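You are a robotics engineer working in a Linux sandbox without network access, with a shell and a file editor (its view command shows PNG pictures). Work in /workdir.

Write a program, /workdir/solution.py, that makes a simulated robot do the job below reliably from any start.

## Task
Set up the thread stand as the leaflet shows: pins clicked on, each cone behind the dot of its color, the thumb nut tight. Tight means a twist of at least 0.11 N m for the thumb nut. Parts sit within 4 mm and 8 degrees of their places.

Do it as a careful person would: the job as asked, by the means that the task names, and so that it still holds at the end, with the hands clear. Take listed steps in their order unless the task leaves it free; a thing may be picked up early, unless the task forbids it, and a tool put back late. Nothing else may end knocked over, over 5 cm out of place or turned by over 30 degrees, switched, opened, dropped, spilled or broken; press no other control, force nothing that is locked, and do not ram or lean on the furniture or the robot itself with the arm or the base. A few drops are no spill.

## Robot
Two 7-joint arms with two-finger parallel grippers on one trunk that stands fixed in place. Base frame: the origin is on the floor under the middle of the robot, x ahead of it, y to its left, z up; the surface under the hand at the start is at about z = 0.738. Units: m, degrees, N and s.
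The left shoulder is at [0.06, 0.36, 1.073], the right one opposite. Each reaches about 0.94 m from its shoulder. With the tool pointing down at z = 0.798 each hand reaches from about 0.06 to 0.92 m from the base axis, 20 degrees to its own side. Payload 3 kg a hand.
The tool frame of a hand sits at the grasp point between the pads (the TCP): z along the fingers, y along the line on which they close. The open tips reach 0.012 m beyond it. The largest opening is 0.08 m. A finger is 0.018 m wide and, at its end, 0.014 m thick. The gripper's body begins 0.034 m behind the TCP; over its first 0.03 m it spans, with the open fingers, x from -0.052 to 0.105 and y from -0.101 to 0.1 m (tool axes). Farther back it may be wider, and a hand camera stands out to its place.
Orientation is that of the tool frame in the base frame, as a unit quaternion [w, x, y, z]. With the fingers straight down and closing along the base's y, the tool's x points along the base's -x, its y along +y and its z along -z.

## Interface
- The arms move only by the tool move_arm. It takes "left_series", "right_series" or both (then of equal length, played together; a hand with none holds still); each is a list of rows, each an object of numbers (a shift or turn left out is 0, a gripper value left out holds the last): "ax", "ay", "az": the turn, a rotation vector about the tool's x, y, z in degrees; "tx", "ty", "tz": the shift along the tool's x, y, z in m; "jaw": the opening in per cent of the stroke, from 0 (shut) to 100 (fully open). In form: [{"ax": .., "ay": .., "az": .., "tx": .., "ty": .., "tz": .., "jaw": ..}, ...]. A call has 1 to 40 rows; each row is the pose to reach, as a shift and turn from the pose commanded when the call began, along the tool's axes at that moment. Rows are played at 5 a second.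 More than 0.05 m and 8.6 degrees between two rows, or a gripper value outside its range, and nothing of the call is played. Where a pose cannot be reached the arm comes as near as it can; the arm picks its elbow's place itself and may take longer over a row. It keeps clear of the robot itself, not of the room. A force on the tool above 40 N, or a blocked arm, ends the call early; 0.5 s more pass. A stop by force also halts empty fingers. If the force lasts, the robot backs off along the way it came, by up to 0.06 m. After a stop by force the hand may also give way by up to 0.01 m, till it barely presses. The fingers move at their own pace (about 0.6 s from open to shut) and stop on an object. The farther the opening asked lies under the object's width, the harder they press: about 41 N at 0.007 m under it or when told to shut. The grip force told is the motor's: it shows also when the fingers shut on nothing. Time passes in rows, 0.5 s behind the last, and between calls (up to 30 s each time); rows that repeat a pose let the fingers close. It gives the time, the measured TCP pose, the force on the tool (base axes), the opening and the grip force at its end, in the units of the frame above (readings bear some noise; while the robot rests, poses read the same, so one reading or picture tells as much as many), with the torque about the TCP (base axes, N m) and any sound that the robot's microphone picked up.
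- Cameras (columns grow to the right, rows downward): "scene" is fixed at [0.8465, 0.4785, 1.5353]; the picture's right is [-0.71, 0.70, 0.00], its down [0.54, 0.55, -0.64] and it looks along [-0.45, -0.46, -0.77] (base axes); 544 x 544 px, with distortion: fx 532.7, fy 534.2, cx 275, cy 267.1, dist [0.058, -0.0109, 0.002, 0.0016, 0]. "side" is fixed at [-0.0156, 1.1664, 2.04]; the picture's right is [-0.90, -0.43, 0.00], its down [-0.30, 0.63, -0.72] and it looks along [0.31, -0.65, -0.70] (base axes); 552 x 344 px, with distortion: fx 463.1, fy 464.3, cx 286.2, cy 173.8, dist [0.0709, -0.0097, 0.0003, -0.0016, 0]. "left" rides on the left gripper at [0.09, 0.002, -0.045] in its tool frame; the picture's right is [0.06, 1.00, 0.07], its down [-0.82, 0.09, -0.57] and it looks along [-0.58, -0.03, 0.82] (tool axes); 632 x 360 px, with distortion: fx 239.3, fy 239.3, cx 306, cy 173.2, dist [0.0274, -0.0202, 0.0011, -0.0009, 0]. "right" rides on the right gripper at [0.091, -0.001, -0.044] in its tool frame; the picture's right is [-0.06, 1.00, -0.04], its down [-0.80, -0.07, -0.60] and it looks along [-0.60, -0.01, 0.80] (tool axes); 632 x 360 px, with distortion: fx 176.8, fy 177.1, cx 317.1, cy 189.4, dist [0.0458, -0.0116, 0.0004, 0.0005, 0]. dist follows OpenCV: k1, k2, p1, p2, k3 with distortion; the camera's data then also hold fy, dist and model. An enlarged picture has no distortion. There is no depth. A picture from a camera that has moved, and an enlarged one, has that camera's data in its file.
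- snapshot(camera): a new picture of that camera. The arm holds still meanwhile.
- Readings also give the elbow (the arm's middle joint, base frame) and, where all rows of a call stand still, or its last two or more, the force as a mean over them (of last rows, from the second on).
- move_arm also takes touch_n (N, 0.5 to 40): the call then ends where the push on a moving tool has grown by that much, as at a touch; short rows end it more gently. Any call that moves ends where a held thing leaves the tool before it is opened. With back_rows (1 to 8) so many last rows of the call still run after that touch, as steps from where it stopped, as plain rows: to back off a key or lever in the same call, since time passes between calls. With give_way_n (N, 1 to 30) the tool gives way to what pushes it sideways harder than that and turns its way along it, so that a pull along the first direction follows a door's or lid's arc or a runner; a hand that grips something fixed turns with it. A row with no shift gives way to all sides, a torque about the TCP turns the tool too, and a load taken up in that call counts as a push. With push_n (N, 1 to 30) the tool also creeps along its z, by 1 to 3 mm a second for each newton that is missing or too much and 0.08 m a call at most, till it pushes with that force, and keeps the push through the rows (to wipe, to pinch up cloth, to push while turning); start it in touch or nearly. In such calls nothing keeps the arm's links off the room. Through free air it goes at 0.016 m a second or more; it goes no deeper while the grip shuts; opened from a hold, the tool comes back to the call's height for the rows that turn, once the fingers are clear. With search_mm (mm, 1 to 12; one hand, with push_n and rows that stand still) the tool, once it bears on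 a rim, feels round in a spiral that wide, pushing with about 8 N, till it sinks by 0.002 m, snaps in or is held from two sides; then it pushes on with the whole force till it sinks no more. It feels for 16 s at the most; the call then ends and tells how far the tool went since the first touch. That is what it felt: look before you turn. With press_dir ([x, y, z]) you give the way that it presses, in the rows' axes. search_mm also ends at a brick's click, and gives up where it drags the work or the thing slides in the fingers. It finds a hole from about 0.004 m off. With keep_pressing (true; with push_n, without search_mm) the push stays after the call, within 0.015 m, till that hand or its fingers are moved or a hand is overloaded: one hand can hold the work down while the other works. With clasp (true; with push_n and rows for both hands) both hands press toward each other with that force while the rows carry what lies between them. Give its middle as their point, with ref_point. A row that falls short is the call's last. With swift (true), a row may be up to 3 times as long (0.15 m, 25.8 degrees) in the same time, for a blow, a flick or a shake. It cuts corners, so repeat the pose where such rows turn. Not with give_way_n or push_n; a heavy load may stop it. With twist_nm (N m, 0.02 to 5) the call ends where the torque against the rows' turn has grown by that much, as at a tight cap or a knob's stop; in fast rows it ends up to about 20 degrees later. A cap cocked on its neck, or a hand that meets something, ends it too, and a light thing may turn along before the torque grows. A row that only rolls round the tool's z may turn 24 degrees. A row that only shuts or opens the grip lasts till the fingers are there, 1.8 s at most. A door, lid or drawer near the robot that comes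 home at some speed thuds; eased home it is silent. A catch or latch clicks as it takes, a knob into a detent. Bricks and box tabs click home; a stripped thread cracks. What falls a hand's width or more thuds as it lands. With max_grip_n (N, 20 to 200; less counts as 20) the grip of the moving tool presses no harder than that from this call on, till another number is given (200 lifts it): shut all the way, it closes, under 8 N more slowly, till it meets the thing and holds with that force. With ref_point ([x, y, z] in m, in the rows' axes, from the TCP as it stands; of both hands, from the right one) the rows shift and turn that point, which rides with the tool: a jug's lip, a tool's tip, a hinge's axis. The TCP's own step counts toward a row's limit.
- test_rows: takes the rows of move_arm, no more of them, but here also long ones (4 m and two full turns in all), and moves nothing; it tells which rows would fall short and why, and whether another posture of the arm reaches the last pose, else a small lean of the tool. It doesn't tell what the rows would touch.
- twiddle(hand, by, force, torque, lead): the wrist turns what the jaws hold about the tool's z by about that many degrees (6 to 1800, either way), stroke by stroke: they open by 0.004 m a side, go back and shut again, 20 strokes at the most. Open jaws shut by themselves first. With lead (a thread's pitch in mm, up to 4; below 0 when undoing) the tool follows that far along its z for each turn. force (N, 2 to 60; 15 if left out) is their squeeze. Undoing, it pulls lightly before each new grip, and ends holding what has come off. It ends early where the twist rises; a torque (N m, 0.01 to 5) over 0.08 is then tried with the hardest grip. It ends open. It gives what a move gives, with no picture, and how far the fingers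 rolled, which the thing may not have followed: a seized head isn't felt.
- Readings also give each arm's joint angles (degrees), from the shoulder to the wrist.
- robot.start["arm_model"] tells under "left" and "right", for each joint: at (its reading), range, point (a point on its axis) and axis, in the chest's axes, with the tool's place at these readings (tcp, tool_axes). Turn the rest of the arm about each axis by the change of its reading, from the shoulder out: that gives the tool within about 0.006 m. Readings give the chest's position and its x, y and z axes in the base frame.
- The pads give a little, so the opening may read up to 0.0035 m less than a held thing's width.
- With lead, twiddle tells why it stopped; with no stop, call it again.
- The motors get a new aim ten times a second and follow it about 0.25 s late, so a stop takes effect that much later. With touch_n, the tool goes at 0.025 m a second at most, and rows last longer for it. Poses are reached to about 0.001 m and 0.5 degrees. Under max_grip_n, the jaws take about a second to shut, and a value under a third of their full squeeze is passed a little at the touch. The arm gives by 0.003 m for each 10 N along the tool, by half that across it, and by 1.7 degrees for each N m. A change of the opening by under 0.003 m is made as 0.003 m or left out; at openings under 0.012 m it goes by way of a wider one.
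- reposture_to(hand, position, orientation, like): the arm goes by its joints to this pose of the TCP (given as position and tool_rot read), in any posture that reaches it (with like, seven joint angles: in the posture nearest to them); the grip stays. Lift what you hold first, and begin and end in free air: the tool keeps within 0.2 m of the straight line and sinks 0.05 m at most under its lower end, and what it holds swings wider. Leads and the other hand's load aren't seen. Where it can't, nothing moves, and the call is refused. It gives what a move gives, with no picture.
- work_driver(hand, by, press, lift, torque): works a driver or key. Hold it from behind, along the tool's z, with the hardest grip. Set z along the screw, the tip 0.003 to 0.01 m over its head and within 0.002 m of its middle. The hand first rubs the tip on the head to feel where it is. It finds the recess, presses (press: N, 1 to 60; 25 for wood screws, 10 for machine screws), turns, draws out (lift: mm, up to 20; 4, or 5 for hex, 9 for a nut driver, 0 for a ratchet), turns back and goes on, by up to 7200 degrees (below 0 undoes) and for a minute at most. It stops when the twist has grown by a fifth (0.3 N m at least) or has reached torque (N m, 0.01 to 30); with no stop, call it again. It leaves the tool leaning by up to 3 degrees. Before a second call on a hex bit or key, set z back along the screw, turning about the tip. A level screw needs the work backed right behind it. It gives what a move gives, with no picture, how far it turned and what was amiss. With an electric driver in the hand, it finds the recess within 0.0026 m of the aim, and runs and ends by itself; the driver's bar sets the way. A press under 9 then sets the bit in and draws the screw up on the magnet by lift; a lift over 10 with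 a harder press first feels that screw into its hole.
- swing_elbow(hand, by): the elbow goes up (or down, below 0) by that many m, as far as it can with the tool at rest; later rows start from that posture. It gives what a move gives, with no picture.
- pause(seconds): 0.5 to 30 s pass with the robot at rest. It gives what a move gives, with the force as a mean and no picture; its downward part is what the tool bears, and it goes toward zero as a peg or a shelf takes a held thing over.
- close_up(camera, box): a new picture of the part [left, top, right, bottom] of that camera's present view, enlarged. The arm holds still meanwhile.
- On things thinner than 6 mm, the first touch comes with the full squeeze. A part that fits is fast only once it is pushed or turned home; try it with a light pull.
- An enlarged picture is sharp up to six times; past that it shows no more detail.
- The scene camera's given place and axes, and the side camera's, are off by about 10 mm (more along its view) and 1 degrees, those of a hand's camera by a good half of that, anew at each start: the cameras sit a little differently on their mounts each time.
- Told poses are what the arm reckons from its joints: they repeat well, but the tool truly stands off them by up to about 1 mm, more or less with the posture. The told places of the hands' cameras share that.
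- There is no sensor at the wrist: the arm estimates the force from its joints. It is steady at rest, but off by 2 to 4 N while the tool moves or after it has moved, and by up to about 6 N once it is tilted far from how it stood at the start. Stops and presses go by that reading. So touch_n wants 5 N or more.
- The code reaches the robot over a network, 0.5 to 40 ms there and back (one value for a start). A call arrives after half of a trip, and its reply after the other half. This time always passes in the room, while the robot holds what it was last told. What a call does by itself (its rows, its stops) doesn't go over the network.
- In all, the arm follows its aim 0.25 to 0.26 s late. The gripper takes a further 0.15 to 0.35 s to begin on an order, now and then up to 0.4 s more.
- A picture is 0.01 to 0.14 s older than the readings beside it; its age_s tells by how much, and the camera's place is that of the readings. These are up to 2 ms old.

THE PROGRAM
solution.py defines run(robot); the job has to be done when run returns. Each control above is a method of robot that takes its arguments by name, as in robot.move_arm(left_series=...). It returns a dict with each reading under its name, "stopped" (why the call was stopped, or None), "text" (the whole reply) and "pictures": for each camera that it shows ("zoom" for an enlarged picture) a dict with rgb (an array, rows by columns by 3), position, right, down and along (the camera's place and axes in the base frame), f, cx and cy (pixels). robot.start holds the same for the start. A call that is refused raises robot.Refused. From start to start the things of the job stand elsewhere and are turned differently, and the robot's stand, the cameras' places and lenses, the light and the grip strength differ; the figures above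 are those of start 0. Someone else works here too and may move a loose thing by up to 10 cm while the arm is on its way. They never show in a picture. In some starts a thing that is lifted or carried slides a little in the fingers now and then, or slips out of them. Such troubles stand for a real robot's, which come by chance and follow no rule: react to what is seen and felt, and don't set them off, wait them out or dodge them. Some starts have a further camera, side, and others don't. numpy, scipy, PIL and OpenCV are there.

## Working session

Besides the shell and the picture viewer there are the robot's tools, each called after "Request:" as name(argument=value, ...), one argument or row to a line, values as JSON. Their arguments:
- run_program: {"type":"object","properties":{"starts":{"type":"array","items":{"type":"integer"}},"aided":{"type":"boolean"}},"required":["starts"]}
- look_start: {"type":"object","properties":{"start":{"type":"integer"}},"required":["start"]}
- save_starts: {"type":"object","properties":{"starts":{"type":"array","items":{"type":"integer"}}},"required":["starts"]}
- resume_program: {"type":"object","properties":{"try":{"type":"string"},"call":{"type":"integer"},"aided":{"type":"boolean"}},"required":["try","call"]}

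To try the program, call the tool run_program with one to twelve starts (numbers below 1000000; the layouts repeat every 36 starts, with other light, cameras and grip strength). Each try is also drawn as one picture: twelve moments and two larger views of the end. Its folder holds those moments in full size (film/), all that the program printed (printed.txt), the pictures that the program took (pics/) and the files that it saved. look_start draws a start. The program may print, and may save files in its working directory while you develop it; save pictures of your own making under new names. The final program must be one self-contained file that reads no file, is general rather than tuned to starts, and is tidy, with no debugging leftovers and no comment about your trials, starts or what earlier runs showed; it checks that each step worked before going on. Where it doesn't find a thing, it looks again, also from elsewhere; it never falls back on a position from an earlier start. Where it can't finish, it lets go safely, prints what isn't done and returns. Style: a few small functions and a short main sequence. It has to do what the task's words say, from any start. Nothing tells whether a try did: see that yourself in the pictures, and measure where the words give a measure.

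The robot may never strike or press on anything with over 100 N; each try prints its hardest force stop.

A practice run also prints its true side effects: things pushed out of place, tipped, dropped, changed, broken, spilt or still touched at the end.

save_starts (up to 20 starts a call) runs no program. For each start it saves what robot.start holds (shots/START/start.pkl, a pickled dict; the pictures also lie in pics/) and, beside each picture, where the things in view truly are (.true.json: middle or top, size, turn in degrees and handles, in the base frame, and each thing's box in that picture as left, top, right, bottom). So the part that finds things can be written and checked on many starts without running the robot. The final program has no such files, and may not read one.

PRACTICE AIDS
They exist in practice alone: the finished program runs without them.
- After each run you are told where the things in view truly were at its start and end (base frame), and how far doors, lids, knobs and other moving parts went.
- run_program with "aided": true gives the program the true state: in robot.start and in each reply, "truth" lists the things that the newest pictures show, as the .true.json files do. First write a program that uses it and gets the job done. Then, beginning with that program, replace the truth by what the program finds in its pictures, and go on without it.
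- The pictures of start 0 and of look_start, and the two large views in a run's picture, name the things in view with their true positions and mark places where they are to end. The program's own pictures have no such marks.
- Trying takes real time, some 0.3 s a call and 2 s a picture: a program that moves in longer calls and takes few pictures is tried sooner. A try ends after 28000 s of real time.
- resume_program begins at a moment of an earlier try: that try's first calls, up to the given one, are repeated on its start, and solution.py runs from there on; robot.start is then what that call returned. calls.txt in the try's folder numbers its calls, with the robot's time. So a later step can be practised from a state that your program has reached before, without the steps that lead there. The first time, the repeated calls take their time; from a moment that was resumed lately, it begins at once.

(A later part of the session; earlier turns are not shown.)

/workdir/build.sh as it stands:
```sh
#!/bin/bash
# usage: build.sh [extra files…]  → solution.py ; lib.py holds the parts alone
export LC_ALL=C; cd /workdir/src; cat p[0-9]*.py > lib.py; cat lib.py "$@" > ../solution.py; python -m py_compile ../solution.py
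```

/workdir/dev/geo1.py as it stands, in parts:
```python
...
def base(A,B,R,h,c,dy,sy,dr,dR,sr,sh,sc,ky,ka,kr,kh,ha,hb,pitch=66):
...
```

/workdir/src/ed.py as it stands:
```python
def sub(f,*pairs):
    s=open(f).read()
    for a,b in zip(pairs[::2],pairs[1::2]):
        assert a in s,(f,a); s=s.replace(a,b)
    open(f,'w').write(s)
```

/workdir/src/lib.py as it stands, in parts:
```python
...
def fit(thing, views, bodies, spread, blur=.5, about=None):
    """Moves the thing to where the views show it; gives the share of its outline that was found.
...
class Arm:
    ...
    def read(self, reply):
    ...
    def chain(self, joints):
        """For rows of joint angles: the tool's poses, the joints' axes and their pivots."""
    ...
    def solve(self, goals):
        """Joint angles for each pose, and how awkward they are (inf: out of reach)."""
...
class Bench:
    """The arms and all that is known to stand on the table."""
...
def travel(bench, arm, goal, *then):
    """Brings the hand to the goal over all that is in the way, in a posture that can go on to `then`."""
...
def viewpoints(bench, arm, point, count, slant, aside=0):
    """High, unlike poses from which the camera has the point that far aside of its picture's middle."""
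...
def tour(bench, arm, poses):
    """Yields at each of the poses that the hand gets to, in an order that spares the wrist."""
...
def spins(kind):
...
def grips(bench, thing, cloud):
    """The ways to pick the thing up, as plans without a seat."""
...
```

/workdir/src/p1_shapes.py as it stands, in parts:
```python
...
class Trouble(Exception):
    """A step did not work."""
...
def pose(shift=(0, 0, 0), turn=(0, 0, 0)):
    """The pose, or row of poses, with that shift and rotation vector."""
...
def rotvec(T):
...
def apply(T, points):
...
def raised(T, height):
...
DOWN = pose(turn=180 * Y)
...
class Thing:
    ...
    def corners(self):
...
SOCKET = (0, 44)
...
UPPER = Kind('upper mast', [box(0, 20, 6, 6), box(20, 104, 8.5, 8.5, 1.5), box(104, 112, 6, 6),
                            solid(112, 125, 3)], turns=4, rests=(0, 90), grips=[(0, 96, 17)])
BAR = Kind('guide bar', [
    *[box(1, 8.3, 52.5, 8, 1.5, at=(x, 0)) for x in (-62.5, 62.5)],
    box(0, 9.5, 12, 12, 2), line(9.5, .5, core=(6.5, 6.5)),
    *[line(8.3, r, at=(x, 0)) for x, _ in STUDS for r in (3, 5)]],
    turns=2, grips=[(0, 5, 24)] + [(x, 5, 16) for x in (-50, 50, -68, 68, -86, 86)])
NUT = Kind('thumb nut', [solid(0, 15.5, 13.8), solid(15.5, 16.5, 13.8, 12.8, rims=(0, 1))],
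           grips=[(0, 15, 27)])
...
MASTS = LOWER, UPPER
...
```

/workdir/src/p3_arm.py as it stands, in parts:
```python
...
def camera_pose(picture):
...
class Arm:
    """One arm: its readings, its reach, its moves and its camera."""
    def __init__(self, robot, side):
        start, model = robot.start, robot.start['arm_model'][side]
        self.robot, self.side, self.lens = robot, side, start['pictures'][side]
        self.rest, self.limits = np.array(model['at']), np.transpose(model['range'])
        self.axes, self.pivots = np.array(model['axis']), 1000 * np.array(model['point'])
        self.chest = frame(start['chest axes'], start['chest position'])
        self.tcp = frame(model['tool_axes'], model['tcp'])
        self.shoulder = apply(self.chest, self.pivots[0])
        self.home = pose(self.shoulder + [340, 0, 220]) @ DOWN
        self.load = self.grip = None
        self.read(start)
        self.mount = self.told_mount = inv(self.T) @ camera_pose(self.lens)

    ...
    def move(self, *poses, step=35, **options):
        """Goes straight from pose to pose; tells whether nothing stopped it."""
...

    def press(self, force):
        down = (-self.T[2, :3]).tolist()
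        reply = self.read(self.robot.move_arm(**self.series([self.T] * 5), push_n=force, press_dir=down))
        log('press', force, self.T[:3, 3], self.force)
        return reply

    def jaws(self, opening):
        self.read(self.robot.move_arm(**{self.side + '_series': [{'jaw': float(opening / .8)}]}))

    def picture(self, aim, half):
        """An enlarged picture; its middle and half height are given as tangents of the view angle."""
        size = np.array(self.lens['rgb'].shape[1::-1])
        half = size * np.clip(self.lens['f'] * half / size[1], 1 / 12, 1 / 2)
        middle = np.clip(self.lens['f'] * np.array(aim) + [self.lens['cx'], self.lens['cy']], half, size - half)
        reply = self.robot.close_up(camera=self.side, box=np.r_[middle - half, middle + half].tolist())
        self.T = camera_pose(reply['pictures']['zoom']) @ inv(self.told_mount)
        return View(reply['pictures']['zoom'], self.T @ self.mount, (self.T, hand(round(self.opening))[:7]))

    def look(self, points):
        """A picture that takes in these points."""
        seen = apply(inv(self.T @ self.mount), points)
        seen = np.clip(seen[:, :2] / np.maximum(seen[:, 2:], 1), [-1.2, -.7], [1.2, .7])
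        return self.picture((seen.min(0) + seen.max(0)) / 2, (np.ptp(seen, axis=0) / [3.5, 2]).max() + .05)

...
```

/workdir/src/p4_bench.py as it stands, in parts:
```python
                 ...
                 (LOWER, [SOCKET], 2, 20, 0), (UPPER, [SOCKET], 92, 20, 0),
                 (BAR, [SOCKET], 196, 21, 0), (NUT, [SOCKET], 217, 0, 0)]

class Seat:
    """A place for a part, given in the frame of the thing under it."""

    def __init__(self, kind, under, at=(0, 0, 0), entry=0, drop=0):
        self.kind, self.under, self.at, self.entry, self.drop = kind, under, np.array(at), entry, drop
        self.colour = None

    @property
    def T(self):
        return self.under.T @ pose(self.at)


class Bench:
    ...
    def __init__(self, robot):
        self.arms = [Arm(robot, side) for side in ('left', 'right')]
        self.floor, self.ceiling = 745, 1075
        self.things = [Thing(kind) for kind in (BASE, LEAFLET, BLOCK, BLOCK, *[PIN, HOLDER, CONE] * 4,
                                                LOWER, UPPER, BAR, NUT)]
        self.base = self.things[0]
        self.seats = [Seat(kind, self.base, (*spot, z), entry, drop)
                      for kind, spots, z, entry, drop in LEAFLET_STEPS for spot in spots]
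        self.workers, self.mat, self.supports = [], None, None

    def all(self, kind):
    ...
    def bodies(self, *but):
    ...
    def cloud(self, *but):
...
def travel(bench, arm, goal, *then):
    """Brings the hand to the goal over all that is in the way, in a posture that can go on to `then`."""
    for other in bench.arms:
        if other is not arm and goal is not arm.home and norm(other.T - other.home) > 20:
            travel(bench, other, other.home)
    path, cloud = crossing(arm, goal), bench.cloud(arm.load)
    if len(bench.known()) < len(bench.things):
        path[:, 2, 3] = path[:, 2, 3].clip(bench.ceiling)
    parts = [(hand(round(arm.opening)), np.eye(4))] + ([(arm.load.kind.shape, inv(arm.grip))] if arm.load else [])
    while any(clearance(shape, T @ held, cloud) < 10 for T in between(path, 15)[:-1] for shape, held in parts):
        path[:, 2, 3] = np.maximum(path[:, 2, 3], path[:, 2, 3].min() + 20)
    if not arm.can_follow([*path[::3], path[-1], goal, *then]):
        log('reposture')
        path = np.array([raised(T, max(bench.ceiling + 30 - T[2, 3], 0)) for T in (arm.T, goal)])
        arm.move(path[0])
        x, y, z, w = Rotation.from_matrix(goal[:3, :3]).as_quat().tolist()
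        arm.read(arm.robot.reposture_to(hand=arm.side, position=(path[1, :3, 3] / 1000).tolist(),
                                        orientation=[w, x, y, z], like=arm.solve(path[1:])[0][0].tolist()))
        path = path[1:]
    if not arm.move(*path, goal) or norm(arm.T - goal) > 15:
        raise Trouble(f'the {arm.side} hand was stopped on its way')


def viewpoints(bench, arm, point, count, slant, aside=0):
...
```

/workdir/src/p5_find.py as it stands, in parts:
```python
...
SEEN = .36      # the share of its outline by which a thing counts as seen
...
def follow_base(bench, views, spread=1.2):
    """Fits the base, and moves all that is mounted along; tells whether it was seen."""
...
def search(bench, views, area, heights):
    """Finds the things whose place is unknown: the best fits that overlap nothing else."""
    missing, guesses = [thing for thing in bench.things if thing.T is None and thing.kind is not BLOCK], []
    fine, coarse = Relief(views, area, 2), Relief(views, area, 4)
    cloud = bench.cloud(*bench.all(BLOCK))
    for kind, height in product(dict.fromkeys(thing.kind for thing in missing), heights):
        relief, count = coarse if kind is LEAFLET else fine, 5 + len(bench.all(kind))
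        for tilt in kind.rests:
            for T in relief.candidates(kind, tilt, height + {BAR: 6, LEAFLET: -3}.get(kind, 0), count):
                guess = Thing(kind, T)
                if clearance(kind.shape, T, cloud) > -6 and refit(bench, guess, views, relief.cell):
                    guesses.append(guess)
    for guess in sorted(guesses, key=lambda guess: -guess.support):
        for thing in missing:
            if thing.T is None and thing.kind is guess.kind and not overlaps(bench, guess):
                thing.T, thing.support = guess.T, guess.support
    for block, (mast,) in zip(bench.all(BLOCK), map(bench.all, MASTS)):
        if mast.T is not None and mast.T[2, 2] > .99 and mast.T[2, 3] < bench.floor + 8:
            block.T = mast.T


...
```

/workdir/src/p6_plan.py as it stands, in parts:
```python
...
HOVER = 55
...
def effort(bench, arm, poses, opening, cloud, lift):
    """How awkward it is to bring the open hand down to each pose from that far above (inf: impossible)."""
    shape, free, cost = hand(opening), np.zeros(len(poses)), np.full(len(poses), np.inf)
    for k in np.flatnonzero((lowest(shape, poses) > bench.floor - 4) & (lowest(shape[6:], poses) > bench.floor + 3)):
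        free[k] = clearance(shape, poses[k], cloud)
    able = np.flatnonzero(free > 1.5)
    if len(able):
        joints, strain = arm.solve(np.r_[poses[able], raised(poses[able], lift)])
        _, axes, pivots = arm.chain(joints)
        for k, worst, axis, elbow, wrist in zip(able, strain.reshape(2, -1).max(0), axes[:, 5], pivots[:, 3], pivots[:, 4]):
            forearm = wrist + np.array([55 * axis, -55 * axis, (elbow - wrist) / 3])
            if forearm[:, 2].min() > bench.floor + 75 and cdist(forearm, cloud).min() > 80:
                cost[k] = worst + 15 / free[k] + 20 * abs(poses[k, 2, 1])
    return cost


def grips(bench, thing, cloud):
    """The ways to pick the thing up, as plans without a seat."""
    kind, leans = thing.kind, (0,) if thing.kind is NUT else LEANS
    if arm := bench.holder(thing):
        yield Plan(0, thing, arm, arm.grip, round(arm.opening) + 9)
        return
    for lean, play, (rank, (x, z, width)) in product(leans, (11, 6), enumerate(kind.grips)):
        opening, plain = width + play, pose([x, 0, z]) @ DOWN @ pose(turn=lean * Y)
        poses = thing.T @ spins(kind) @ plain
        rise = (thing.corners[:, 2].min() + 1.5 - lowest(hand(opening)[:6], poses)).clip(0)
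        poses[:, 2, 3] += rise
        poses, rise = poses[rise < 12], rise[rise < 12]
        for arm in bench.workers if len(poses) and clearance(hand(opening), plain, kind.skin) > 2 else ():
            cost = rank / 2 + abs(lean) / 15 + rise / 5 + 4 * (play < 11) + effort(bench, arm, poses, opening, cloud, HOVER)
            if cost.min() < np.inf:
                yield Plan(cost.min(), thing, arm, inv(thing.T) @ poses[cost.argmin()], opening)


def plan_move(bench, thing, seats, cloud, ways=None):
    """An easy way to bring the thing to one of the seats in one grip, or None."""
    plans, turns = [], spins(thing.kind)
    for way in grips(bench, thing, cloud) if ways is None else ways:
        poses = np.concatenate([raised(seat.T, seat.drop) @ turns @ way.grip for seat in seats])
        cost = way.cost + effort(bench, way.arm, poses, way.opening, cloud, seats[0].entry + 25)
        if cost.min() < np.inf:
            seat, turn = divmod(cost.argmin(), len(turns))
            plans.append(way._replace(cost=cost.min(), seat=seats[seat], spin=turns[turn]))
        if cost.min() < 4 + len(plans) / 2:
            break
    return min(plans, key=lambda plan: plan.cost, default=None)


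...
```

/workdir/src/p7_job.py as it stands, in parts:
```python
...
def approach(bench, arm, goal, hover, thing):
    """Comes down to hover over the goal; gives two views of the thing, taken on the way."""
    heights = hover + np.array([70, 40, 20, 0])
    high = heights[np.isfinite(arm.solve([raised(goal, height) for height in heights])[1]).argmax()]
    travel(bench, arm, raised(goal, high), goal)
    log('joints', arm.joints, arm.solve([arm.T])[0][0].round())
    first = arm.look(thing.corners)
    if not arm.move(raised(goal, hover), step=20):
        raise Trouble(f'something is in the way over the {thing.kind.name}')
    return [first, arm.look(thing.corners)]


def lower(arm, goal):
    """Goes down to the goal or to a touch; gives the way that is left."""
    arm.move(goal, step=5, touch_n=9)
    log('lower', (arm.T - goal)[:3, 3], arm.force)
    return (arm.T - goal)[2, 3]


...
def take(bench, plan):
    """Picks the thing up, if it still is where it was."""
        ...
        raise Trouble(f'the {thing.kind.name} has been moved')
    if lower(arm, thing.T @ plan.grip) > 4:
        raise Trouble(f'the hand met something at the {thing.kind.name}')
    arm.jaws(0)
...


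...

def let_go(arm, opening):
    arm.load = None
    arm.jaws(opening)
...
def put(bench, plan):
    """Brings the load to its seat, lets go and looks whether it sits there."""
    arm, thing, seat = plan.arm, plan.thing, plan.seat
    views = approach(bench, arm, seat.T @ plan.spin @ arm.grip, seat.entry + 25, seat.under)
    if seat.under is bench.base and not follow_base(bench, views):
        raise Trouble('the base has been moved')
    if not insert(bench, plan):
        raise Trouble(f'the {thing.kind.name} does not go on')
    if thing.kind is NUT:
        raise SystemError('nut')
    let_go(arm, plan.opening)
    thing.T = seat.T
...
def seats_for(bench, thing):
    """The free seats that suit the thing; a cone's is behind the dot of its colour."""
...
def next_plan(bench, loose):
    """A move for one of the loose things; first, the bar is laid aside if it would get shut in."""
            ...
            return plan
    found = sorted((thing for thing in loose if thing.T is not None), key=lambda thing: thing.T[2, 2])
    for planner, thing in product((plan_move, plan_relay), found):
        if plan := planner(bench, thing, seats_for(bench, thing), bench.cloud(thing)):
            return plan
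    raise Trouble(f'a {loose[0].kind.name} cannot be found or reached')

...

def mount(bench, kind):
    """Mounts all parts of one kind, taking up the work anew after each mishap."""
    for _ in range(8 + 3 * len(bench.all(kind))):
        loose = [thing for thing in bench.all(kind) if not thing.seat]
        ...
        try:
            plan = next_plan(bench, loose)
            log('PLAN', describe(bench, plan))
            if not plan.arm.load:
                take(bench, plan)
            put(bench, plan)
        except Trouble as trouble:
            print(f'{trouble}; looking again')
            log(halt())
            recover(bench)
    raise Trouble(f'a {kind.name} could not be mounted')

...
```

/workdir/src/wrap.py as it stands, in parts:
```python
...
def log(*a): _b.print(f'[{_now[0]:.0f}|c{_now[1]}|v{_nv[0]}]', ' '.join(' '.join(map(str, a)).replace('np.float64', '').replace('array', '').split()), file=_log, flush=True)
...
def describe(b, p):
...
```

```bash
cd /workdir/src; cat > exp.py <<'E'
def run(robot):
    bench = Bench(robot); bench.base.T = pose([466, 98, 763], -89 * Z)
    arm = bench.arms[0]
    def show(tag):
        j = arm.solve([arm.T])[0]; P = arm.chain(np.r_[[arm.joints], j])[2]
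        log(tag, arm.joints.round(), j[0].round(), 'elbow', P[0, 3].round(), P[1, 3].round(), arm.T[:3, 3])
    stations = [T for aside in (-.6, .6) for T in viewpoints(bench, arm, bench.base.T[:3, 3], 4, 38, aside)]
    for k, _ in enumerate(tour(bench, arm, stations)):
        show('at')
        if k % 2:
            try:
                r = arm.read(robot.swing_elbow(hand='left', by=.3)); show('swung')
                log([l for l in r['text'].split('\n') if not l.startswith(('time', 'left', 'right', 'chest'))])
            except robot.Refused as e: log('refused', e)
    for T in (arm.home, pose([450, 100, 950]) @ DOWN @ pose(turn=[0, 0, 90]) @ pose(turn=-55 * Y), pose([450, 100, 950]) @ DOWN @ pose(turn=[0, 0, -80]) @ pose(turn=45 * Y), arm.home):
        travel(bench, arm, T); show('at')
        arm.read(robot.swing_elbow(hand='left', by=.3)); show('swung')
E
../build.sh exp.py wrap.py
```

```text
(no output)
```

Request:
run_program(
  starts=[0],
  aided=true,
)

```text
start 0: the program ran to its end; ended at 61 s after 36 calls; force stops 0; side effects: none; picture: runs/011_start0/film.png
truly, at the start (base frame, m): thread stand base middle [0.466, 0.098, 0.765], turned -89.0 degrees; cone holder middle [0.59, -0.263, 0.764], turned -81.0 degrees; red thread cone middle [0.381, 0.372, 0.783], turned -141.0 degrees; cone holder middle [0.383, -0.242, 0.764], turned 102.0 degrees; blue thread cone middle [0.527, 0.306, 0.783], turned 96.0 degrees; cone holder middle [0.454, -0.17, 0.764], turned 141.0 degrees; yellow thread cone middle [0.432, 0.271, 0.783], turned 132.0 degrees; cone holder middle [0.528, -0.231, 0.764], turned 2.0 degrees; black thread cone middle [0.457, 0.379, 0.783], turned -83.0 degrees; lower mast middle [0.594, -0.136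, 0.801], turned -89.0 degrees; upper mast middle [0.595, -0.216, 0.809], turned -89.0 degrees; thread guide bar middle [0.591, 0.101, 0.758], turned 82.0 degrees; spool pin middle [0.337, 0.193, 0.754], turned 57.0 degrees; spool pin middle [0.338, 0.106, 0.785], turned 150.0 degrees; spool pin middle [0.338, 0.023, 0.785], turned 128.0 degrees; spool pin middle [0.365, -0.045, 0.785], turned 74.0 degrees
truly, at the end (base frame, m): thread stand base middle [0.466, 0.098, 0.765], turned -89.0 degrees; cone holder middle [0.59, -0.263, 0.764], turned -81.0 degrees; red thread cone middle [0.381, 0.372, 0.783], turned -141.0 degrees; cone holder middle [0.383, -0.242, 0.764], turned 102.0 degrees; blue thread cone middle [0.527, 0.306, 0.783], turned 96.0 degrees; cone holder middle [0.454, -0.17, 0.764], turned 141.0 degrees; yellow thread cone middle [0.432, 0.271, 0.783], turned 132.0 degrees; cone holder middle [0.528, -0.231, 0.764], turned 2.0 degrees; black thread cone middle [0.457, 0.379, 0.783], turned -83.0 degrees; lower mast middle [0.594, -0.136, 0.801], turned -89.0 degrees; upper mast middle [0.595, -0.216, 0.809], turned -89.0 degrees; thread guide bar middle [0.591, 0.101, 0.758], turned 82.0 degrees; spool pin middle [0.337, 0.193, 0.754], turned 57.0 degrees; spool pin middle [0.338, 0.106, 0.785], turned 150.0 degrees; spool pin middle [0.338, 0.023, 0.785], turned 128.0 degrees; spool pin middle [0.365, -0.045, 0.785], turned 74.0 degrees
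```

```bash
cd /workdir/runs; cut -c1-200 011_start0/log.txt
```

```text
[7|c4|v0] at [ 13. -22. 30. 135. 19. 84. 94.] [ 22. -20. 22. 135. 16. 83. 96.] elbow [ 2. 331. 1393.] [ 14. 345. 1396.] [ 298.1 66.3 1075.4]
[10|c6|v0] at [ -6. -2. 9. 127. 45. 43. 93.] [ 13. -3. -10. 127. 44. 43. 94.] elbow [ 128. 354. 1392.] [ 128. 358. 1392.] [ 628.7 272.2 1074.7]
[11|c7|v0] swung [ -6. -2. 9. 127. 45. 43. 93.] [ 13. -3. -10. 127. 44. 43. 94.] elbow [ 128. 354. 1392.] [ 128. 358. 1392.] [ 628.7 272.2 1074.7]
[11|c7|v0] []
[15|c9|v0] at [13. 31. 20. 78. 10. 73. 88.] [18. 30. 14. 78. 13. 74. 86.] elbow [ 277. 281. 1304.] [ 271. 272. 1305.] [ 652.7 -25.6 1075. ]
[18|c11|v0] at [ 13. -16. 28. 136. 33. 53. 21.] [ 25. -15. 17. 136. 29. 51. 24.] elbow [ 36. 326. 1397.] [ 47. 339. 1399.] [ 394.6 -0.9 1074.7]
[19|c12|v0] swung [ 13. -16. 28. 136. 33. 53. 21.] [ 25. -15. 17. 136. 29. 51. 24.] elbow [ 36. 326. 1397.] [ 47. 339. 1399.] [ 394.7 -1. 1074.8]
[19|c12|v0] []
[22|c14|v0] at [ -6. -23. 7. 139. 2. 84. -1.] [ 4. -23. -3. 139. -1. 84. 2.] elbow [ 14. 345. 1396.] [ 14. 367. 1396.] [ 406.6 353. 1075.2]
[26|c16|v0] at [ 8. -6. 10. 131. -16. 39. -61.] [ 5. -6. 12. 131. -15. 39. -62.] elbow [ 105. 340. 1396.] [ 104. 338. 1396.] [ 595.5 207.7 1074.6]
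[27|c17|v0] swung [ 8. -6. 10. 131. -16. 39. -61.] [ 5. -6. 12. 131. -15. 39. -62.] elbow [ 105. 340. 1396.] [ 104. 338. 1396.] [ 595.5 207.7 1074.7]
[27|c17|v0] []
[30|c19|v0] at [ 18. -5. 28. 132. -51. 34. -65.] [ -3. -7. 48. 132. -47. 31. -68.] elbow [ 90. 310. 1394.] [ 79. 299. 1393.] [ 484.5 -26.6 1075.4]
[33|c21|v0] at [ 25. -28. 28. 146. -26. 75. -90.] [ 14. -31. 38. 146. -21. 72. -95.] elbow [ -30. 359. 1387.] [ -57. 337. 1377.] [ 345.6 140.8 1075.3]
[34|c22|v0] swung [ 35. -25. 19. 146. -30. 77. -87.] [ 14. -31. 38. 147. -21. 72. -95.] elbow [ -9. 376. 1392.] [ -58. 337. 1377.] [ 345.6 140.9 1075.1]
[34|c22|v0] []
[40|c25|v0] at [ -3. -36. 2. 120. 1. 96. -1.] [ 5. -37. -3. 120. -2. 96. 2.] elbow [ -62. 351. 1376.] [ -61. 376. 1376.] [ 399.7 360. 1293.4]
[41|c26|v0] swung [ -3. -36. 2. 120. 1. 96. -1.] [ 5. -36. -3. 120. -2. 96. 2.] elbow [ -62. 351. 1376.] [ -61. 376. 1376.] [ 399.8 360.1 1293.3]
[46|c28|v0] at [ 44. -2. -23. 148. 83. 49. -136.] [ 32. -2. -11. 148. 84. 50. -137.] elbow [ 127. 340. 1392.] [ 126. 337. 1392.] [450.6 100.2 949.1]
[47|c29|v0] swung [ 44. -2. -23. 148. 83. 49. -136.] [ 32. -2. -11. 148. 83. 50. -136.] elbow [ 127. 340. 1392.] [ 126. 337. 1392.] [450.5 100.2 949.3]
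[55|c32|v0] at [ 26. -2. -4. 145. 67. 49. 51.] [ 25. -2. -2. 145. 67. 49. 51.] elbow [ 127. 333. 1391.] [ 127. 332. 1391.] [450.3 99.7 949.2]
[56|c33|v0] swung [ 26. -2. -4. 145. 67. 49. 51.] [ 25. -2. -2. 145. 66. 49. 51.] elbow [ 127. 333. 1391.] [ 127. 332. 1391.] [450.3 99.8 949.4]
[60|c35|v0] at [ 21. -38. -13. 120. -8. 97. 10.] [ 5. -37. -3. 120. -2. 96. 3.] elbow [ -56. 424. 1372.] [ -62. 376. 1376.] [ 399.1 359.8 1293.5]
[61|c36|v0] swung [ 21. -38. -13. 120. -8. 97. 10.] [ 5. -37. -3. 120. -2. 96. 3.] elbow [ -56. 424. 1372.] [ -62. 376. 1376.] [ 399.1 359.8 1293.4]
[61|c36|v0] cpu 1
```

```bash
cd /workdir/src; python - <<'E'
from ed import sub
sub('p3_arm.py',"""        size = np.array(self.lens['rgb'].shape[1::-1])
        half = size * np.clip(self.lens['f'] * half / size[1], 1 / 12, 1 / 2)
        middle = np.clip(self.lens['f'] * np.array(aim) + [self.lens['cx'], self.lens['cy']], half, size - half)
""","""        half = self.size * np.clip(self.focal * half / self.size[1], 1 / 12, 1 / 2)
        middle = np.clip(self.focal * np.array(aim) + self.centre, half, self.size - half)
""","""        seen = np.clip(seen[:, :2] / np.maximum(seen[:, 2:], 1), [-1.2, -.7], [1.2, .7])
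""","""        seen = np.clip(seen[:, :2] / seen[:, 2:].clip(1), -self.centre / self.focal, self.centre / self.focal)
""","""        self.robot, self.side, self.lens = robot, side, start['pictures'][side]
""","""        self.robot, self.side, lens = robot, side, start['pictures'][side]
        self.focal, self.centre, self.size = lens['f'], np.r_[lens['cx'], lens['cy']], np.array(lens['rgb'].shape[1::-1])
""","camera_pose(self.lens)","camera_pose(lens)",
"""    def press(""",'''    def raise_elbow(self):
        """Undoes the elbow's drift to the side."""
        now, upmost = self.chain(np.r_[[self.joints], self.solve([self.T])[0]])[2][:, 3]
        if norm(now - upmost) > 60 and now[2] < upmost[2]:
            log('elbow', self.side, self.joints.round(), now.round(), upmost.round(), self.T[:3, 3].round())
            self.read(self.robot.swing_elbow(hand=self.side, by=.3))
            log('swung', self.joints.round())

    def press(''')
sub('p4_bench.py',"""    if not arm.move(*path, goal) or norm(arm.T - goal) > 15:
        raise Trouble(f'the {arm.side} hand was stopped on its way')
""","""    if not arm.move(*path, goal) or norm(arm.T - goal) > 15:
        raise Trouble(f'the {arm.side} hand was stopped on its way')
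    arm.raise_elbow()
""",'''    """A place for a part, given in the frame of the thing under it."""

    def __init__(self, kind, under, at=(0, 0, 0), entry=0, drop=0):
        self.kind, self.under, self.at, self.entry, self.drop = kind, under, np.array(at), entry, drop
        self.colour = None

    @property
    def T(self):
        return self.under.T @ pose(self.at)
''','''    """A place for a part, given in the frame of the thing under it. On a mast, it follows that mast."""

    def __init__(self, kind, under, at=(0, 0, 0), entry=0, drop=0, mast=None):
        self.kind, self.under, self.at, self.entry, self.drop = kind, under, np.array(at), entry, drop
        self.mast, self.colour = mast, None

    @property
    def T(self):
        if self.mast and self.mast.seat:
            return self.mast.T @ pose(self.at - self.mast.seat.at)
        return self.under.T @ pose(self.at)
''',"""        self.seats = [Seat(kind, self.base, (*spot, z), entry, drop)
""","""        (lower,), (upper,) = map(self.all, MASTS)
        self.seats = [Seat(kind, self.base, (*spot, z), entry, drop, {UPPER: lower, BAR: upper, NUT: upper}.get(kind))
""","self.workers, self.mat, self.supports = [], None, None","self.workers, self.failures, self.mat, self.supports = [], [], None, None",
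"(BAR, [SOCKET], 196, 21, 0), (NUT, [SOCKET], 217, 0, 0)","(BAR, [SOCKET], 196.5, 21, 0), (NUT, [SOCKET], 206.5, 11, 4)")
sub('p5_find.py',"5 + len(bench.all(kind))","7 + len(bench.all(kind))")
sub('p6_plan.py',"""                cost[k] = worst + 15 / free[k] + 20 * abs(poses[k, 2, 1])
    return cost
""","""                cost[k] = worst + 15 / free[k]
    across = (abs(poses[:, 1, 3] - arm.shoulder[1]) - 400).clip(0)
    return cost + across / 100 + 2.5 * abs(poses[:, 2, 0]) + 20 * abs(poses[:, 2, 1])
""","rank / 2 + abs(lean) / 15 + rise / 5 + 4 * (play < 11) + effort(bench, arm, poses, opening, cloud, HOVER)\n",
"""rank / 2 + rise / 5 + 4 * (play < 11) + effort(bench, arm, poses, opening, cloud, HOVER)
            cost += sum(6 * (abs(poses - T)[:, :3, 3].max(1) < 4) * (poses[:, :3, 0] @ T[:3, 0] > .9) * (arm is tried)
                        for tried, T in bench.failures)
""","for arm in bench.workers if len","for arm in arms if len",
"    for lean, play, (rank","    arms = sorted(bench.workers, key=lambda arm: norm(arm.shoulder - thing.middle))\n    for lean, play, (rank",
"""seats[0].entry + 25)
""","""seats[0].entry + 25)
        cost[poses[:, 2, 0] > .75] = np.inf       # the hand would hide the seat from its camera
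""")
sub('p7_job.py',"""    log('joints', arm.joints, arm.solve([arm.T])[0][0].round())
""","""    log('joints', arm.joints.round(), (arm.joints - arm.solve([arm.T])[0][0]).round())
""","""def lower(arm, goal):
    \"\"\"Goes down to the goal or to a touch; gives the way that is left.\"\"\"
    arm.move(goal, step=5, touch_n=9)
    log('lower', (arm.T - goal)[:3, 3], arm.force)
    return (arm.T - goal)[2, 3]
""","""def lower(arm, *poses):
    \"\"\"Goes down to the last pose or to a touch; gives the way that is left.\"\"\"
    arm.move(*poses, step=5, touch_n=9)
    log('lower', (arm.T - poses[-1])[:3, 3], arm.force)
    return (arm.T - poses[-1])[2, 3]
""","""    if lower(arm, thing.T @ plan.grip) > 4:
""","""    goal = thing.T @ plan.grip
    if lower(arm, goal @ pose(15 * goal[2, :3] * (X + Z)), goal) > 4:
""","""seat.entry + 25, seat.under)
    if seat.under is bench.base and not follow_base(bench, views):
        raise Trouble('the base has been moved')
""","""seat.entry + 25, seat.mast or seat.under)
    if seat.mast:
        before = seat.T
        if fit(seat.mast, views, bench.bodies(seat.mast), (1, 1, 1, .3, .3, 1.5), .4) < SEEN:
            raise Trouble('the mast has been moved')
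        log('mast', round(seat.mast.support, 2), (seat.T - before)[:3, 3], rotvec(inv(bench.base.T) @ seat.T))
    elif seat.under is bench.base and not follow_base(bench, views):
        raise Trouble('the base has been moved')
""","""    found = sorted((thing for thing in loose if thing.T is not None), key=lambda thing: thing.T[2, 2])
    for planner, thing in product((plan_move, plan_relay), found):
        if plan := planner(bench, thing, seats_for(bench, thing), bench.cloud(thing)):
            return plan
    raise""","""    plans = []
    for planner, good in ((plan_move, 14), (plan_relay, np.inf)):
        plans += filter(None, [planner(bench, thing, seats_for(bench, thing), bench.cloud(thing))
                               for thing in loose if thing.T is not None])
        if any(plan.cost < good for plan in plans):
            return min(plans, key=lambda plan: plan.cost)
    raise""","""        try:
            plan = next_plan(bench, loose)
            log('PLAN', describe(bench, plan))
            if not plan.arm.load:
                take(bench, plan)
            put(bench, plan)
        except Trouble as trouble:
""","""        try:
            plan = next_plan(bench, loose)
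            log('PLAN', describe(bench, plan))
            bench.failures.append((plan.arm, plan.thing.T @ plan.grip))
            if not plan.arm.load:
                take(bench, plan)
            put(bench, plan)
            bench.failures.pop()
        except (Trouble, bench.robot.Refused) as trouble:
""")
sub('p4_bench.py',"        self.arms = [Arm(robot, side) for side in ('left', 'right')]","        self.robot, self.arms = robot, [Arm(robot, side) for side in ('left', 'right')]")
E
cat > resume.py <<'E'
import pickle as _pk2
def resumed(robot, run, call):
    now, sc = robot.start, _pk2.load(open(f'/workdir/runs/{run}/scene_{call}.pkl', 'rb'))
    robot.start = _pk2.load(open(f'/workdir/runs/{run}/start.pkl', 'rb')); _pk2.dump(robot.start, open('start.pkl', 'wb'))
    b = _Bench(robot); b.floor = sc['floor']; b.mat = Delaunay(sc['mat']); b.supports = sc['supports']
    for t, (n, T, s), k in zip(b.things, sc['things'], sc['seat']): t.T, t.support, t.seat = T, s, None if k is None else b.seats[k]
    for t, c in zip(b.things + b.seats, sc['colours']): t.colour = c
    now = robot.pause(seconds=.5)
    for a in b.arms:
        a.read(now)
        if a.side in sc['mounts']: a.mount = sc['mounts'][a.side]; b.workers.append(a)
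    return b
_Bench = Bench
E
cat > exp.py <<'E'
def run(robot):
    bench = resumed(robot, '010_start0', 588); nut, = bench.all(NUT); bar, = bench.all(BAR); up, = bench.all(UPPER)
    plan = next_plan(bench, [nut]); arm, seat = plan.arm, plan.seat
    take(bench, plan)
    try: put(bench, plan)
    except (SystemError, Trouble) as e: log(e)
    def show(tag):
        views = [arm.look(np.r_[nut.corners, up.corners[-64:]]), arm.look(bar.corners)]
        for t, v in ((nut, views[:1]), (bar, views[1:])):
            fit(t, v, bench.bodies(t), (.5, .5, 1.5, .5, .5, 2), .4)
        L = inv(seat.T)
        log(tag, 'tool', apply(L, arm.T[:3, 3]), 'j7', arm.joints[6], 'F', arm.force, 'op', arm.opening, 'nut', round(nut.support, 2), apply(L, nut.T[:3, 3]), rotvec(L @ nut.T)[:2], 'bar', round(bar.support, 2), apply(L, bar.T[:3, 3]), rotvec(inv(bench.base.T) @ bar.T), [t['yaw'] for t in robot.truth if 'bar' in t['name'] or 'mast' in t['name']])
    show('in')
    arm.press(5); show('pressed')
    arm.load = None
    for i in range(9):
        r = arm.read(robot.twiddle(hand=arm.side, by=360, force=20, torque=.16, lead=1)); show('tw')
        if r['stopped']: break
    r = arm.read(robot.twiddle(hand=arm.side, by=60, force=20, torque=.16, lead=1)); show('again')
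E
../build.sh resume.py exp.py wrap.py
```

```text
(no output)
```

Request:
resume_program(
  try="010_start0",
  call=588,
  aided=true,
)

```text
start 0: the program ran to its end; ended at 1053 s after 49 calls; force stops 0; side effects: none; picture: runs/012_start0/film.png
truly, at the start (base frame, m): thread stand base middle [0.466, 0.098, 0.765], turned -89.0 degrees; cone holder middle [0.59, -0.263, 0.764], turned -81.0 degrees; red thread cone middle [0.381, 0.372, 0.783], turned -141.0 degrees; cone holder middle [0.383, -0.242, 0.764], turned 102.0 degrees; blue thread cone middle [0.527, 0.306, 0.783], turned 96.0 degrees; cone holder middle [0.454, -0.17, 0.764], turned 141.0 degrees; yellow thread cone middle [0.432, 0.271, 0.783], turned 132.0 degrees; cone holder middle [0.528, -0.231, 0.764], turned 2.0 degrees; black thread cone middle [0.457, 0.379, 0.783], turned -83.0 degrees; lower mast middle [0.594, -0.136, 0.801], turned -89.0 degrees; upper mast middle [0.595, -0.216, 0.809], turned -89.0 degrees; thread guide bar middle [0.591, 0.101, 0.758], turned 82.0 degrees; spool pin middle [0.337, 0.193, 0.754], turned 57.0 degrees; spool pin middle [0.338, 0.106, 0.785], turned 150.0 degrees; spool pin middle [0.338, 0.023, 0.785], turned 128.0 degrees; spool pin middle [0.365, -0.045, 0.785], turned 74.0 degrees
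truly, at the end (base frame, m): thread stand base middle [0.466, 0.098, 0.765], turned -89.0 degrees; cone holder middle [0.45, -0.001, 0.795], turned -7.0 degrees; red thread cone middle [0.445, 0.196, 0.819], turned -112.0 degrees; cone holder middle [0.446, 0.196, 0.795], turned -2.0 degrees; blue thread cone middle [0.448, 0.13, 0.819], turned -98.0 degrees; cone holder middle [0.448, 0.065, 0.795], turned 5.0 degrees; yellow thread cone middle [0.449, 0.064, 0.818], turned -168.0 degrees; cone holder middle [0.448, 0.131, 0.795], turned 122.0 degrees; black thread cone middle [0.451, -0.002, 0.818], turned 112.0 degrees; lower mast middle [0.51, 0.099, 0.82], turned 0.0 degrees; upper mast middle [0.51, 0.099, 0.918], turned 85.0 degrees; thread guide bar middle [0.51, 0.099, 0.965], turned 81.0 degrees; spool pin middle [0.446, 0.197, 0.803], turned 16.0 degrees; spool pin middle [0.447, 0.131, 0.803], turned -167.0 degrees; spool pin middle [0.448, 0.065, 0.803], turned 69.0 degrees; spool pin middle [0.45, -0.001, 0.803], turned 106.0 degrees
```

```bash
cd /workdir/runs; cut -c1-260 012_start0/log.txt; sed -n 586,590p 010_start0/calls.txt | cut -c1-100
```

```text
[823|c4|v0] elbow right [-47. 32. 71. 134. -46. 44. -63.] [ 249. -447. 1325.] [ 187. -308. 1370.] [ 512. -143. 884.]
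[825|c5|v0] swung [ 3. 11. 22. 137. -7. 33. -90.]
[825|c5|v0] joints [ 3. 11. 22. 137. -7. 33. -90.] [-15. 1. 14. -0. -5. 0. 4.]
[827|c8|v2] sight 0.76 [-1.4 0.7 -0.6] [-0. -0. 0.] over floor -0.7
[830|c9|v2] lower [-0. -0.7 0.5] [-0.8 3.4 0.7]
[833|c12|v3] grip [((0.79), ([-0.3, 0.7, 0.2]), ([-0.1, 1.2, -0. ])), ((0.78), ([-0.8, 0.7, 0.4]), ([-0.1, 1.4, -0. ]))] 27.2
[838|c14|v3] joints [ 17. 18. 32. 96. -8. 68. -41.] [-11. 2. 13. -0. -4. 0. 3.]
[840|c17|v5] mast 0.5 [-0.6 -0.6 -0.2] [-0.1 0. -0.9]
[840|c18|v6] grip [((0.81), ([-0.2, 0.1, 0.1]), ([-0. , 0.1, 0. ])), ((0.81), ([-1.1, 0.3, 0.6]), ([-0.1, -0.1, 0. ]))] 27.2
[842|c19|v6] lower [-0.2 0.1 -0.9] [1.2 3.4 0.7]
[844|c20|v6] lower [0.2 0.2 2. ] [0.4 1.4 2.9]
[844|c20|v6] nut
[844|c22|v8] in tool [ 0.8 0.7 21.8] j7 -37.4 F [0.4 1.4 2.9] op 27.2 nut 0.77 [-0.3 0.2 5.9] [ 0.2 -0.5] bar 0.66 [-0.1 0.1 -8.1] [ 0.3 0.2 -0.2] [2.0, 91.0, 91.0]
[845|c23|v8] press 5 [509.6 97.5 990.1] [-0.1 1.4 6.1]
[845|c25|v10] pressed tool [ 0.7 0.7 21.8] j7 -37.4 F [-0.1 1.4 6.1] op 27.2 nut 0.75 [-0.5 0.3 5.9] [ 0.2 -0.5] bar 0.65 [ 0.1 0.2 -8.1] [ 0.3 0.4 -0.3] [2.0, 91.0, 91.0]
[874|c26|v10] ['fingers rolled: 360.0', 'strokes: 4']
[874|c28|v12] tw tool [ 0.7 -0.2 20.9] j7 -38.2 F [ 0.9 3.6 -0.4] op 42.6 nut 0.82 [-0.8 0.1 5.3] [ 0.4 -0.9] bar 0.16 [ 0.1 -0.5 -8.8] [ 0.3 0.4 -2.8] [-3.0, 82.0, 80.0]
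[904|c29|v12] ['fingers rolled: 360.0', 'strokes: 4']
[904|c31|v14] tw tool [ 0.9 -0.4 20.5] j7 -39.1 F [0.5 2.7 1.1] op 42.6 nut 0.77 [-0.9 0. 4.2] [ 0.4 -1.2] bar 0.18 [ 0.1 -0.7 -8.9] [ 0.3 0.4 -2.8] [-3.0, 83.0, 80.0]
[934|c32|v14] ['fingers rolled: 360.0', 'strokes: 4']
[934|c34|v16] tw tool [ 0.5 -0. 20.7] j7 -40.0 F [-0.5 3.2 0.5] op 43.4 nut 0.82 [-1.1 0.1 3.4] [ 0.5 -1.3] bar 0.21 [-0. -0.8 -9.1] [ 0.3 0.5 -2. ] [-3.0, 83.0, 80.0]
[965|c35|v16] ['fingers rolled: 360.0', 'strokes: 4']
[965|c37|v18] tw tool [ 0.7 -0.3 20.7] j7 -40.3 F [1.7 2.2 0.4] op 43.4 nut 0.81 [-1. -0. 2.] [ 0.6 -1.4] bar 0.17 [-0. -0.6 -9.4] [ 0.3 0.5 -2.4] [-3.0, 84.0, 80.0]
[995|c38|v18] ['fingers rolled: 360.0', 'strokes: 4']
[995|c40|v20] tw tool [ 1.6 -0.5 19.7] j7 -40.6 F [ 0.8 1.8 -0.5] op 43.4 nut 0.81 [-0.9 -0. 0.9] [ 0.7 -1.5] bar 0.17 [ -0. -0.9 -10.6] [ 0.3 0.6 -1.9] [-2.0, 85.0, 81.0]
[1026|c41|v20] ['fingers rolled: 360.0', 'strokes: 4']
[1026|c43|v22] tw tool [ 1.7 0.9 18.8] j7 -40.9 F [0.9 1.7 1.6] op 42.3 nut 0.79 [-1. 0.2 0. ] [ 0.7 -1.6] bar 0.2 [ 0.1 -1.2 -11.6] [0.3 0.7 0.6] [-3.0, 83.0, 79.0]
[1040|c44|v22] twiddle STOP the twist at the wrist rose to the torque asked for
[1040|c44|v22] ['fingers rolled: 12.0', 'strokes: 2', 'stopped: the twist at the wrist rose to the torque asked for']
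[1040|c46|v24] tw tool [ 1.4 0.9 19.3] j7 -23.5 F [0.6 2.2 0.8] op 42.6 nut 0.81 [-1.3 -0.2 0.4] [ 0.5 -1.7] bar 0.2 [ -0. -1.2 -11.5] [ 0.3 0.7 -0.2] [-1.0, 88.0, 83.0]
[1053|c47|v24] twiddle STOP the twist at the wrist rose to the torque asked for
[1053|c47|v24] ['fingers rolled: 2.0', 'strokes: 2', 'stopped: the twist at the wrist rose to the torque asked for']
[1053|c49|v26] again tool [ 0.9 0.8 19.5] j7 -7.4 F [0.2 2.8 0.1] op 42.6 nut 0.81 [-1.2 0.2 0.4] [ 0.4 -1.9] bar 0.2 [-0.3 -1.1 -9.2] [ 0.3 0.8 -4.4] [0.0, 85.0, 81.0]
[1053|c49|v26] cpu 3
586 815.8 s move_arm
587 818.0 s move_arm
588 818.0 s close_up
589 819.2 s move_arm
590 819.2 s test_rows
```

```bash
cd /workdir/src; python - <<'E'
from ed import sub
sub('p4_bench.py',"(NUT, [SOCKET], 206.5, 11, 4)","(NUT, [SOCKET], 208, 9, 2)")
sub('p7_job.py',"""    if thing.kind is NUT:
        raise SystemError('nut')
""","""    if thing.kind is NUT and seat.mast:
        tighten(bench, plan)
""","def let_go(",'''def tighten(bench, plan):
    """Turns the held nut down its thread until it bears on the bar and takes the twist."""
    arm, nut, seat = plan.arm, plan.thing, plan.seat
    arm.press(5)
    arm.load, nut.seat, hold = None, seat, arm.T[2, 3] - nut.T[2, 3]
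    centred = arm.T
    for _ in range(10):
        firm = 'rose to the torque' in arm.twiddle(720)
        seen = fit(nut, [arm.look(nut.corners)], bench.bodies(nut), (.5, .5, 2, .5, .5, .5), .4) > SEEN
        log('nut', round(nut.support, 2), (nut.T - seat.T)[:3, 3], (arm.T - centred)[:3, 3], arm.joints[6])
        if not seen:
            raise Trouble('the thumb nut has come off')
        if firm and nut.T[2, 3] < seat.T[2, 3] + 1:
            bench.tight = True
            return
        if firm:
            arm.twiddle(-300)
        arm.move(raised(centred, nut.T[2, 3] + hold - centred[2, 3]))
    raise Trouble('the thumb nut does not get tight')


def let_go(''',"def run(robot):",'''def straighten(bench):
    """Turns the bar, which the nut has dragged round within its play, along the base again."""
    bar, = bench.all(BAR)
    for _ in range(3):
        along = Thing(BAR, bench.base.T @ pose(bar.seat.at))
        along.T[:3, 3] = bar.T[:3, 3]
        plan = min(grips(bench, along, bench.cloud(bar)), key=lambda way: way.cost + 99 * (abs(way.grip[0, 3]) < 30))
        arm, goal = plan.arm, along.T @ plan.grip
        arm.jaws(70)
        travel(bench, arm, raised(goal, HOVER), goal)
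        if lower(arm, goal) < 4:
            arm.jaws(13)
        let_go(arm, 50)
        seen = fit(along, [arm.look(bar.corners)], bench.bodies(bar), (2, 2, 1, .5, .5, 4)) > SEEN
        bar.T = along.T
        log('straight', round(along.support, 2), rotvec(inv(bench.base.T) @ bar.T))
        if seen and abs(rotvec(inv(bench.base.T) @ bar.T)[2]) < 3:
            return
    raise Trouble('the guide bar does not stay along the base')


def run(robot):''',"""            mount(bench, kind)
""","""            mount(bench, kind)
        straighten(bench)
""")
sub('p3_arm.py',"    def jaws(",'''    def twiddle(self, by):
        reply = self.robot.twiddle(hand=self.side, by=by, force=20, torque=.17, lead=by / abs(by))
        return self.read(reply)['stopped'] or ''

    def jaws(''')
E
cat > exp.py <<'E'
def run(robot):
    bench = resumed(robot, '010_start0', 588); nut, = bench.all(NUT); bar, = bench.all(BAR); up, = bench.all(UPPER)
    yaws = lambda: [t['yaw'] for t in robot.truth if 'bar' in t['name'] or 'mast' in t['name']]
    mount(bench, NUT); log(yaws()); straighten(bench); log(yaws())
    arm = bench.arms[1]; goal = min(nut.T @ spins(NUT) @ pose([0, 0, 15]) @ DOWN, key=lambda T: abs(arm.solve([T])[0][0, 6] + 45))
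    arm.jaws(40); travel(bench, arm, raised(goal, 40)); lower(arm, goal)
    def turn(sign, n):
        arm.jaws(0); o = []; T0 = arm.T
        for k in range(n):
            r = arm.read(robot.move_arm(right_series=[{'az': 1.5 * sign}] + [{'az': 3. * sign}] * 3))
            o.append((round(rotvec(inv(T0) @ arm.T)[2]), r['right_wrist_torque'][2]))
        log(o); arm.jaws(40)
    turn(-1, 14)
    turn(1, 40)
E
../build.sh resume.py exp.py wrap.py
```

```text
(no output)
```

Request:
resume_program(
  try="010_start0",
  call=588,
  aided=true,
)

```text
start 0: the program ran to its end; ended at 1116 s after 105 calls; force stops 0; side effects: none; picture: runs/013_start0/film.png
truly, at the start (base frame, m): thread stand base middle [0.466, 0.098, 0.765], turned -89.0 degrees; cone holder middle [0.59, -0.263, 0.764], turned -81.0 degrees; red thread cone middle [0.381, 0.372, 0.783], turned -141.0 degrees; cone holder middle [0.383, -0.242, 0.764], turned 102.0 degrees; blue thread cone middle [0.527, 0.306, 0.783], turned 96.0 degrees; cone holder middle [0.454, -0.17, 0.764], turned 141.0 degrees; yellow thread cone middle [0.432, 0.271, 0.783], turned 132.0 degrees; cone holder middle [0.528, -0.231, 0.764], turned 2.0 degrees; black thread cone middle [0.457, 0.379, 0.783], turned -83.0 degrees; lower mast middle [0.594, -0.136, 0.801], turned -89.0 degrees; upper mast middle [0.595, -0.216, 0.809], turned -89.0 degrees; thread guide bar middle [0.591, 0.101, 0.758], turned 82.0 degrees; spool pin middle [0.337, 0.193, 0.754], turned 57.0 degrees; spool pin middle [0.338, 0.106, 0.785], turned 150.0 degrees; spool pin middle [0.338, 0.023, 0.785], turned 128.0 degrees; spool pin middle [0.365, -0.045, 0.785], turned 74.0 degrees
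truly, at the end (base frame, m): thread stand base middle [0.466, 0.098, 0.765], turned -89.0 degrees; red thread cone middle [0.445, 0.196, 0.818], turned -112.0 degrees; blue thread cone middle [0.448, 0.13, 0.819], turned -98.0 degrees; cone holder middle [0.448, 0.065, 0.795], turned 5.0 degrees; yellow thread cone middle [0.449, 0.064, 0.818], turned -168.0 degrees; black thread cone middle [0.451, -0.002, 0.818], turned 112.0 degrees; lower mast middle [0.51, 0.099, 0.82], turned 6.0 degrees; upper mast middle [0.51, 0.099, 0.918], turned 99.0 degrees; thread guide bar middle [0.51, 0.099, 0.965], turned 95.0 degrees; spool pin middle [0.447, 0.131, 0.803], turned -167.0 degrees; spool pin middle [0.448, 0.065, 0.803], turned 68.0 degrees; thumb nut middle [0.51, 0.099, 0.978], turned 16.0 degrees; thread stand board middle [0.466, 0.082, 0.752], turned -89.0 degrees; thread stand leaflet middle [0.783, 0.138, 0.871], turned -91.0 degrees; tap repair board middle [0.491, 0.076, 0.541], turned -89.0 degrees
```

```bash
cd /workdir/runs; cut -c1-760 013_start0/log.txt | tail -n +10
```

```text
[840|c18|v6] grip [((0.82), ([-0.2, 0.2, 0.1]), ([-0. , 0.1, 0. ])), ((0.83), ([-1.2, 0.3, 0.7]), ([-0.3, -0.1, 0. ]))] 27.2
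[842|c19|v6] lower [ 0.2 0.2 -0.3] [0.4 3. 0.4]
[844|c20|v6] lower [-0.2 -0.5 2.3] [1.7 1.3 3.5]
[845|c21|v6] press 5 [509.5 97. 989.3] [1.3 2.6 5.2]
[897|c22|v6] ['fingers rolled: 720.0', 'strokes: 6']
[897|c23|v7] nut 0.72 [-0.1 0.1 3.3] [-1. -1.1 -0.4] -38.2
[951|c25|v7] ['fingers rolled: 720.0', 'strokes: 6']
[951|c26|v8] nut 0.72 [0. 0.4 1. ] [ 0.1 -0.1 -2.2] -39.4
[1005|c28|v8] ['fingers rolled: 720.0', 'strokes: 6']
[1005|c29|v9] nut 0.77 [ 0.1 0.6 -1. ] [ 0. -0.6 -2.7] -39.5
[1020|c31|v9] twiddle STOP the twist at the wrist rose to the torque asked for
[1020|c31|v9] ['fingers rolled: 18.0', 'strokes: 2', 'stopped: the twist at the wrist rose to the torque asked for']
[1020|c32|v10] nut 0.76 [-0. 0.8 -1.3] [-0.7 0.3 -5.7] -12.4
[1023|c35|v11] sits 0.85 [-0.8 0.1 -1. ] [ 0.1 -0. 0.1]
[1023|c35|v11] [-3.0, 82.0, 78.0]
[1030|c39|v11] lower [0.4 0. 0.1] [-0.8 2.3 0.2]
[1035|c43|v12] straight 0.84 [ 0. -0.2 0.3]
[1035|c43|v12] [2.0, 96.0, 91.0]
[1040|c47|v12] lower [-0.1 -0.5 0.4] [-0.4 1.8 1. ]
[1060|c62|v12] [(-3, -0.11), (-6, -0.05), (-9, -0.14), (-12, -0.2), (-15, -0.2), (-18, -0.11), (-21, -0.09), (-24, -0.08), (-27, -0.14), (-30, -0.09), (-33, -0.1), (-36, -0.2), (-39, -0.08), (-42, -0.06)]
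[1115|c104|v12] [(3, -0.14), (6, -0.02), (9, -0.07), (12, -0.08), (15, -0.05), (18, -0.03), (21, -0.02), (24, -0.08), (27, -0.08), (30, -0.1), (33, -0.11), (36, 0.05), (39, -0.05), (42, 0.0), (45, -0.02), (48, -0.01), (51, 0.07), (54, 0.19), (56, 0.11), (59, 0.1), (62, 0.23), (65, 0.21), (68, 0.3), (71, 0.27), (74, 0.4), (77, 0.44), (80, 0.42), (83, 0.48), (86, 0.49), (89, 0.4), (92, 0.44), (95, 0.33), (98, 0.3), (101, 0.3), (104, 0.33), (108, 0.18), (110, 0.36), (113, 0.33), (116, 0.49), (119, 0.53)]
[1116|c105|v12] cpu 3
```

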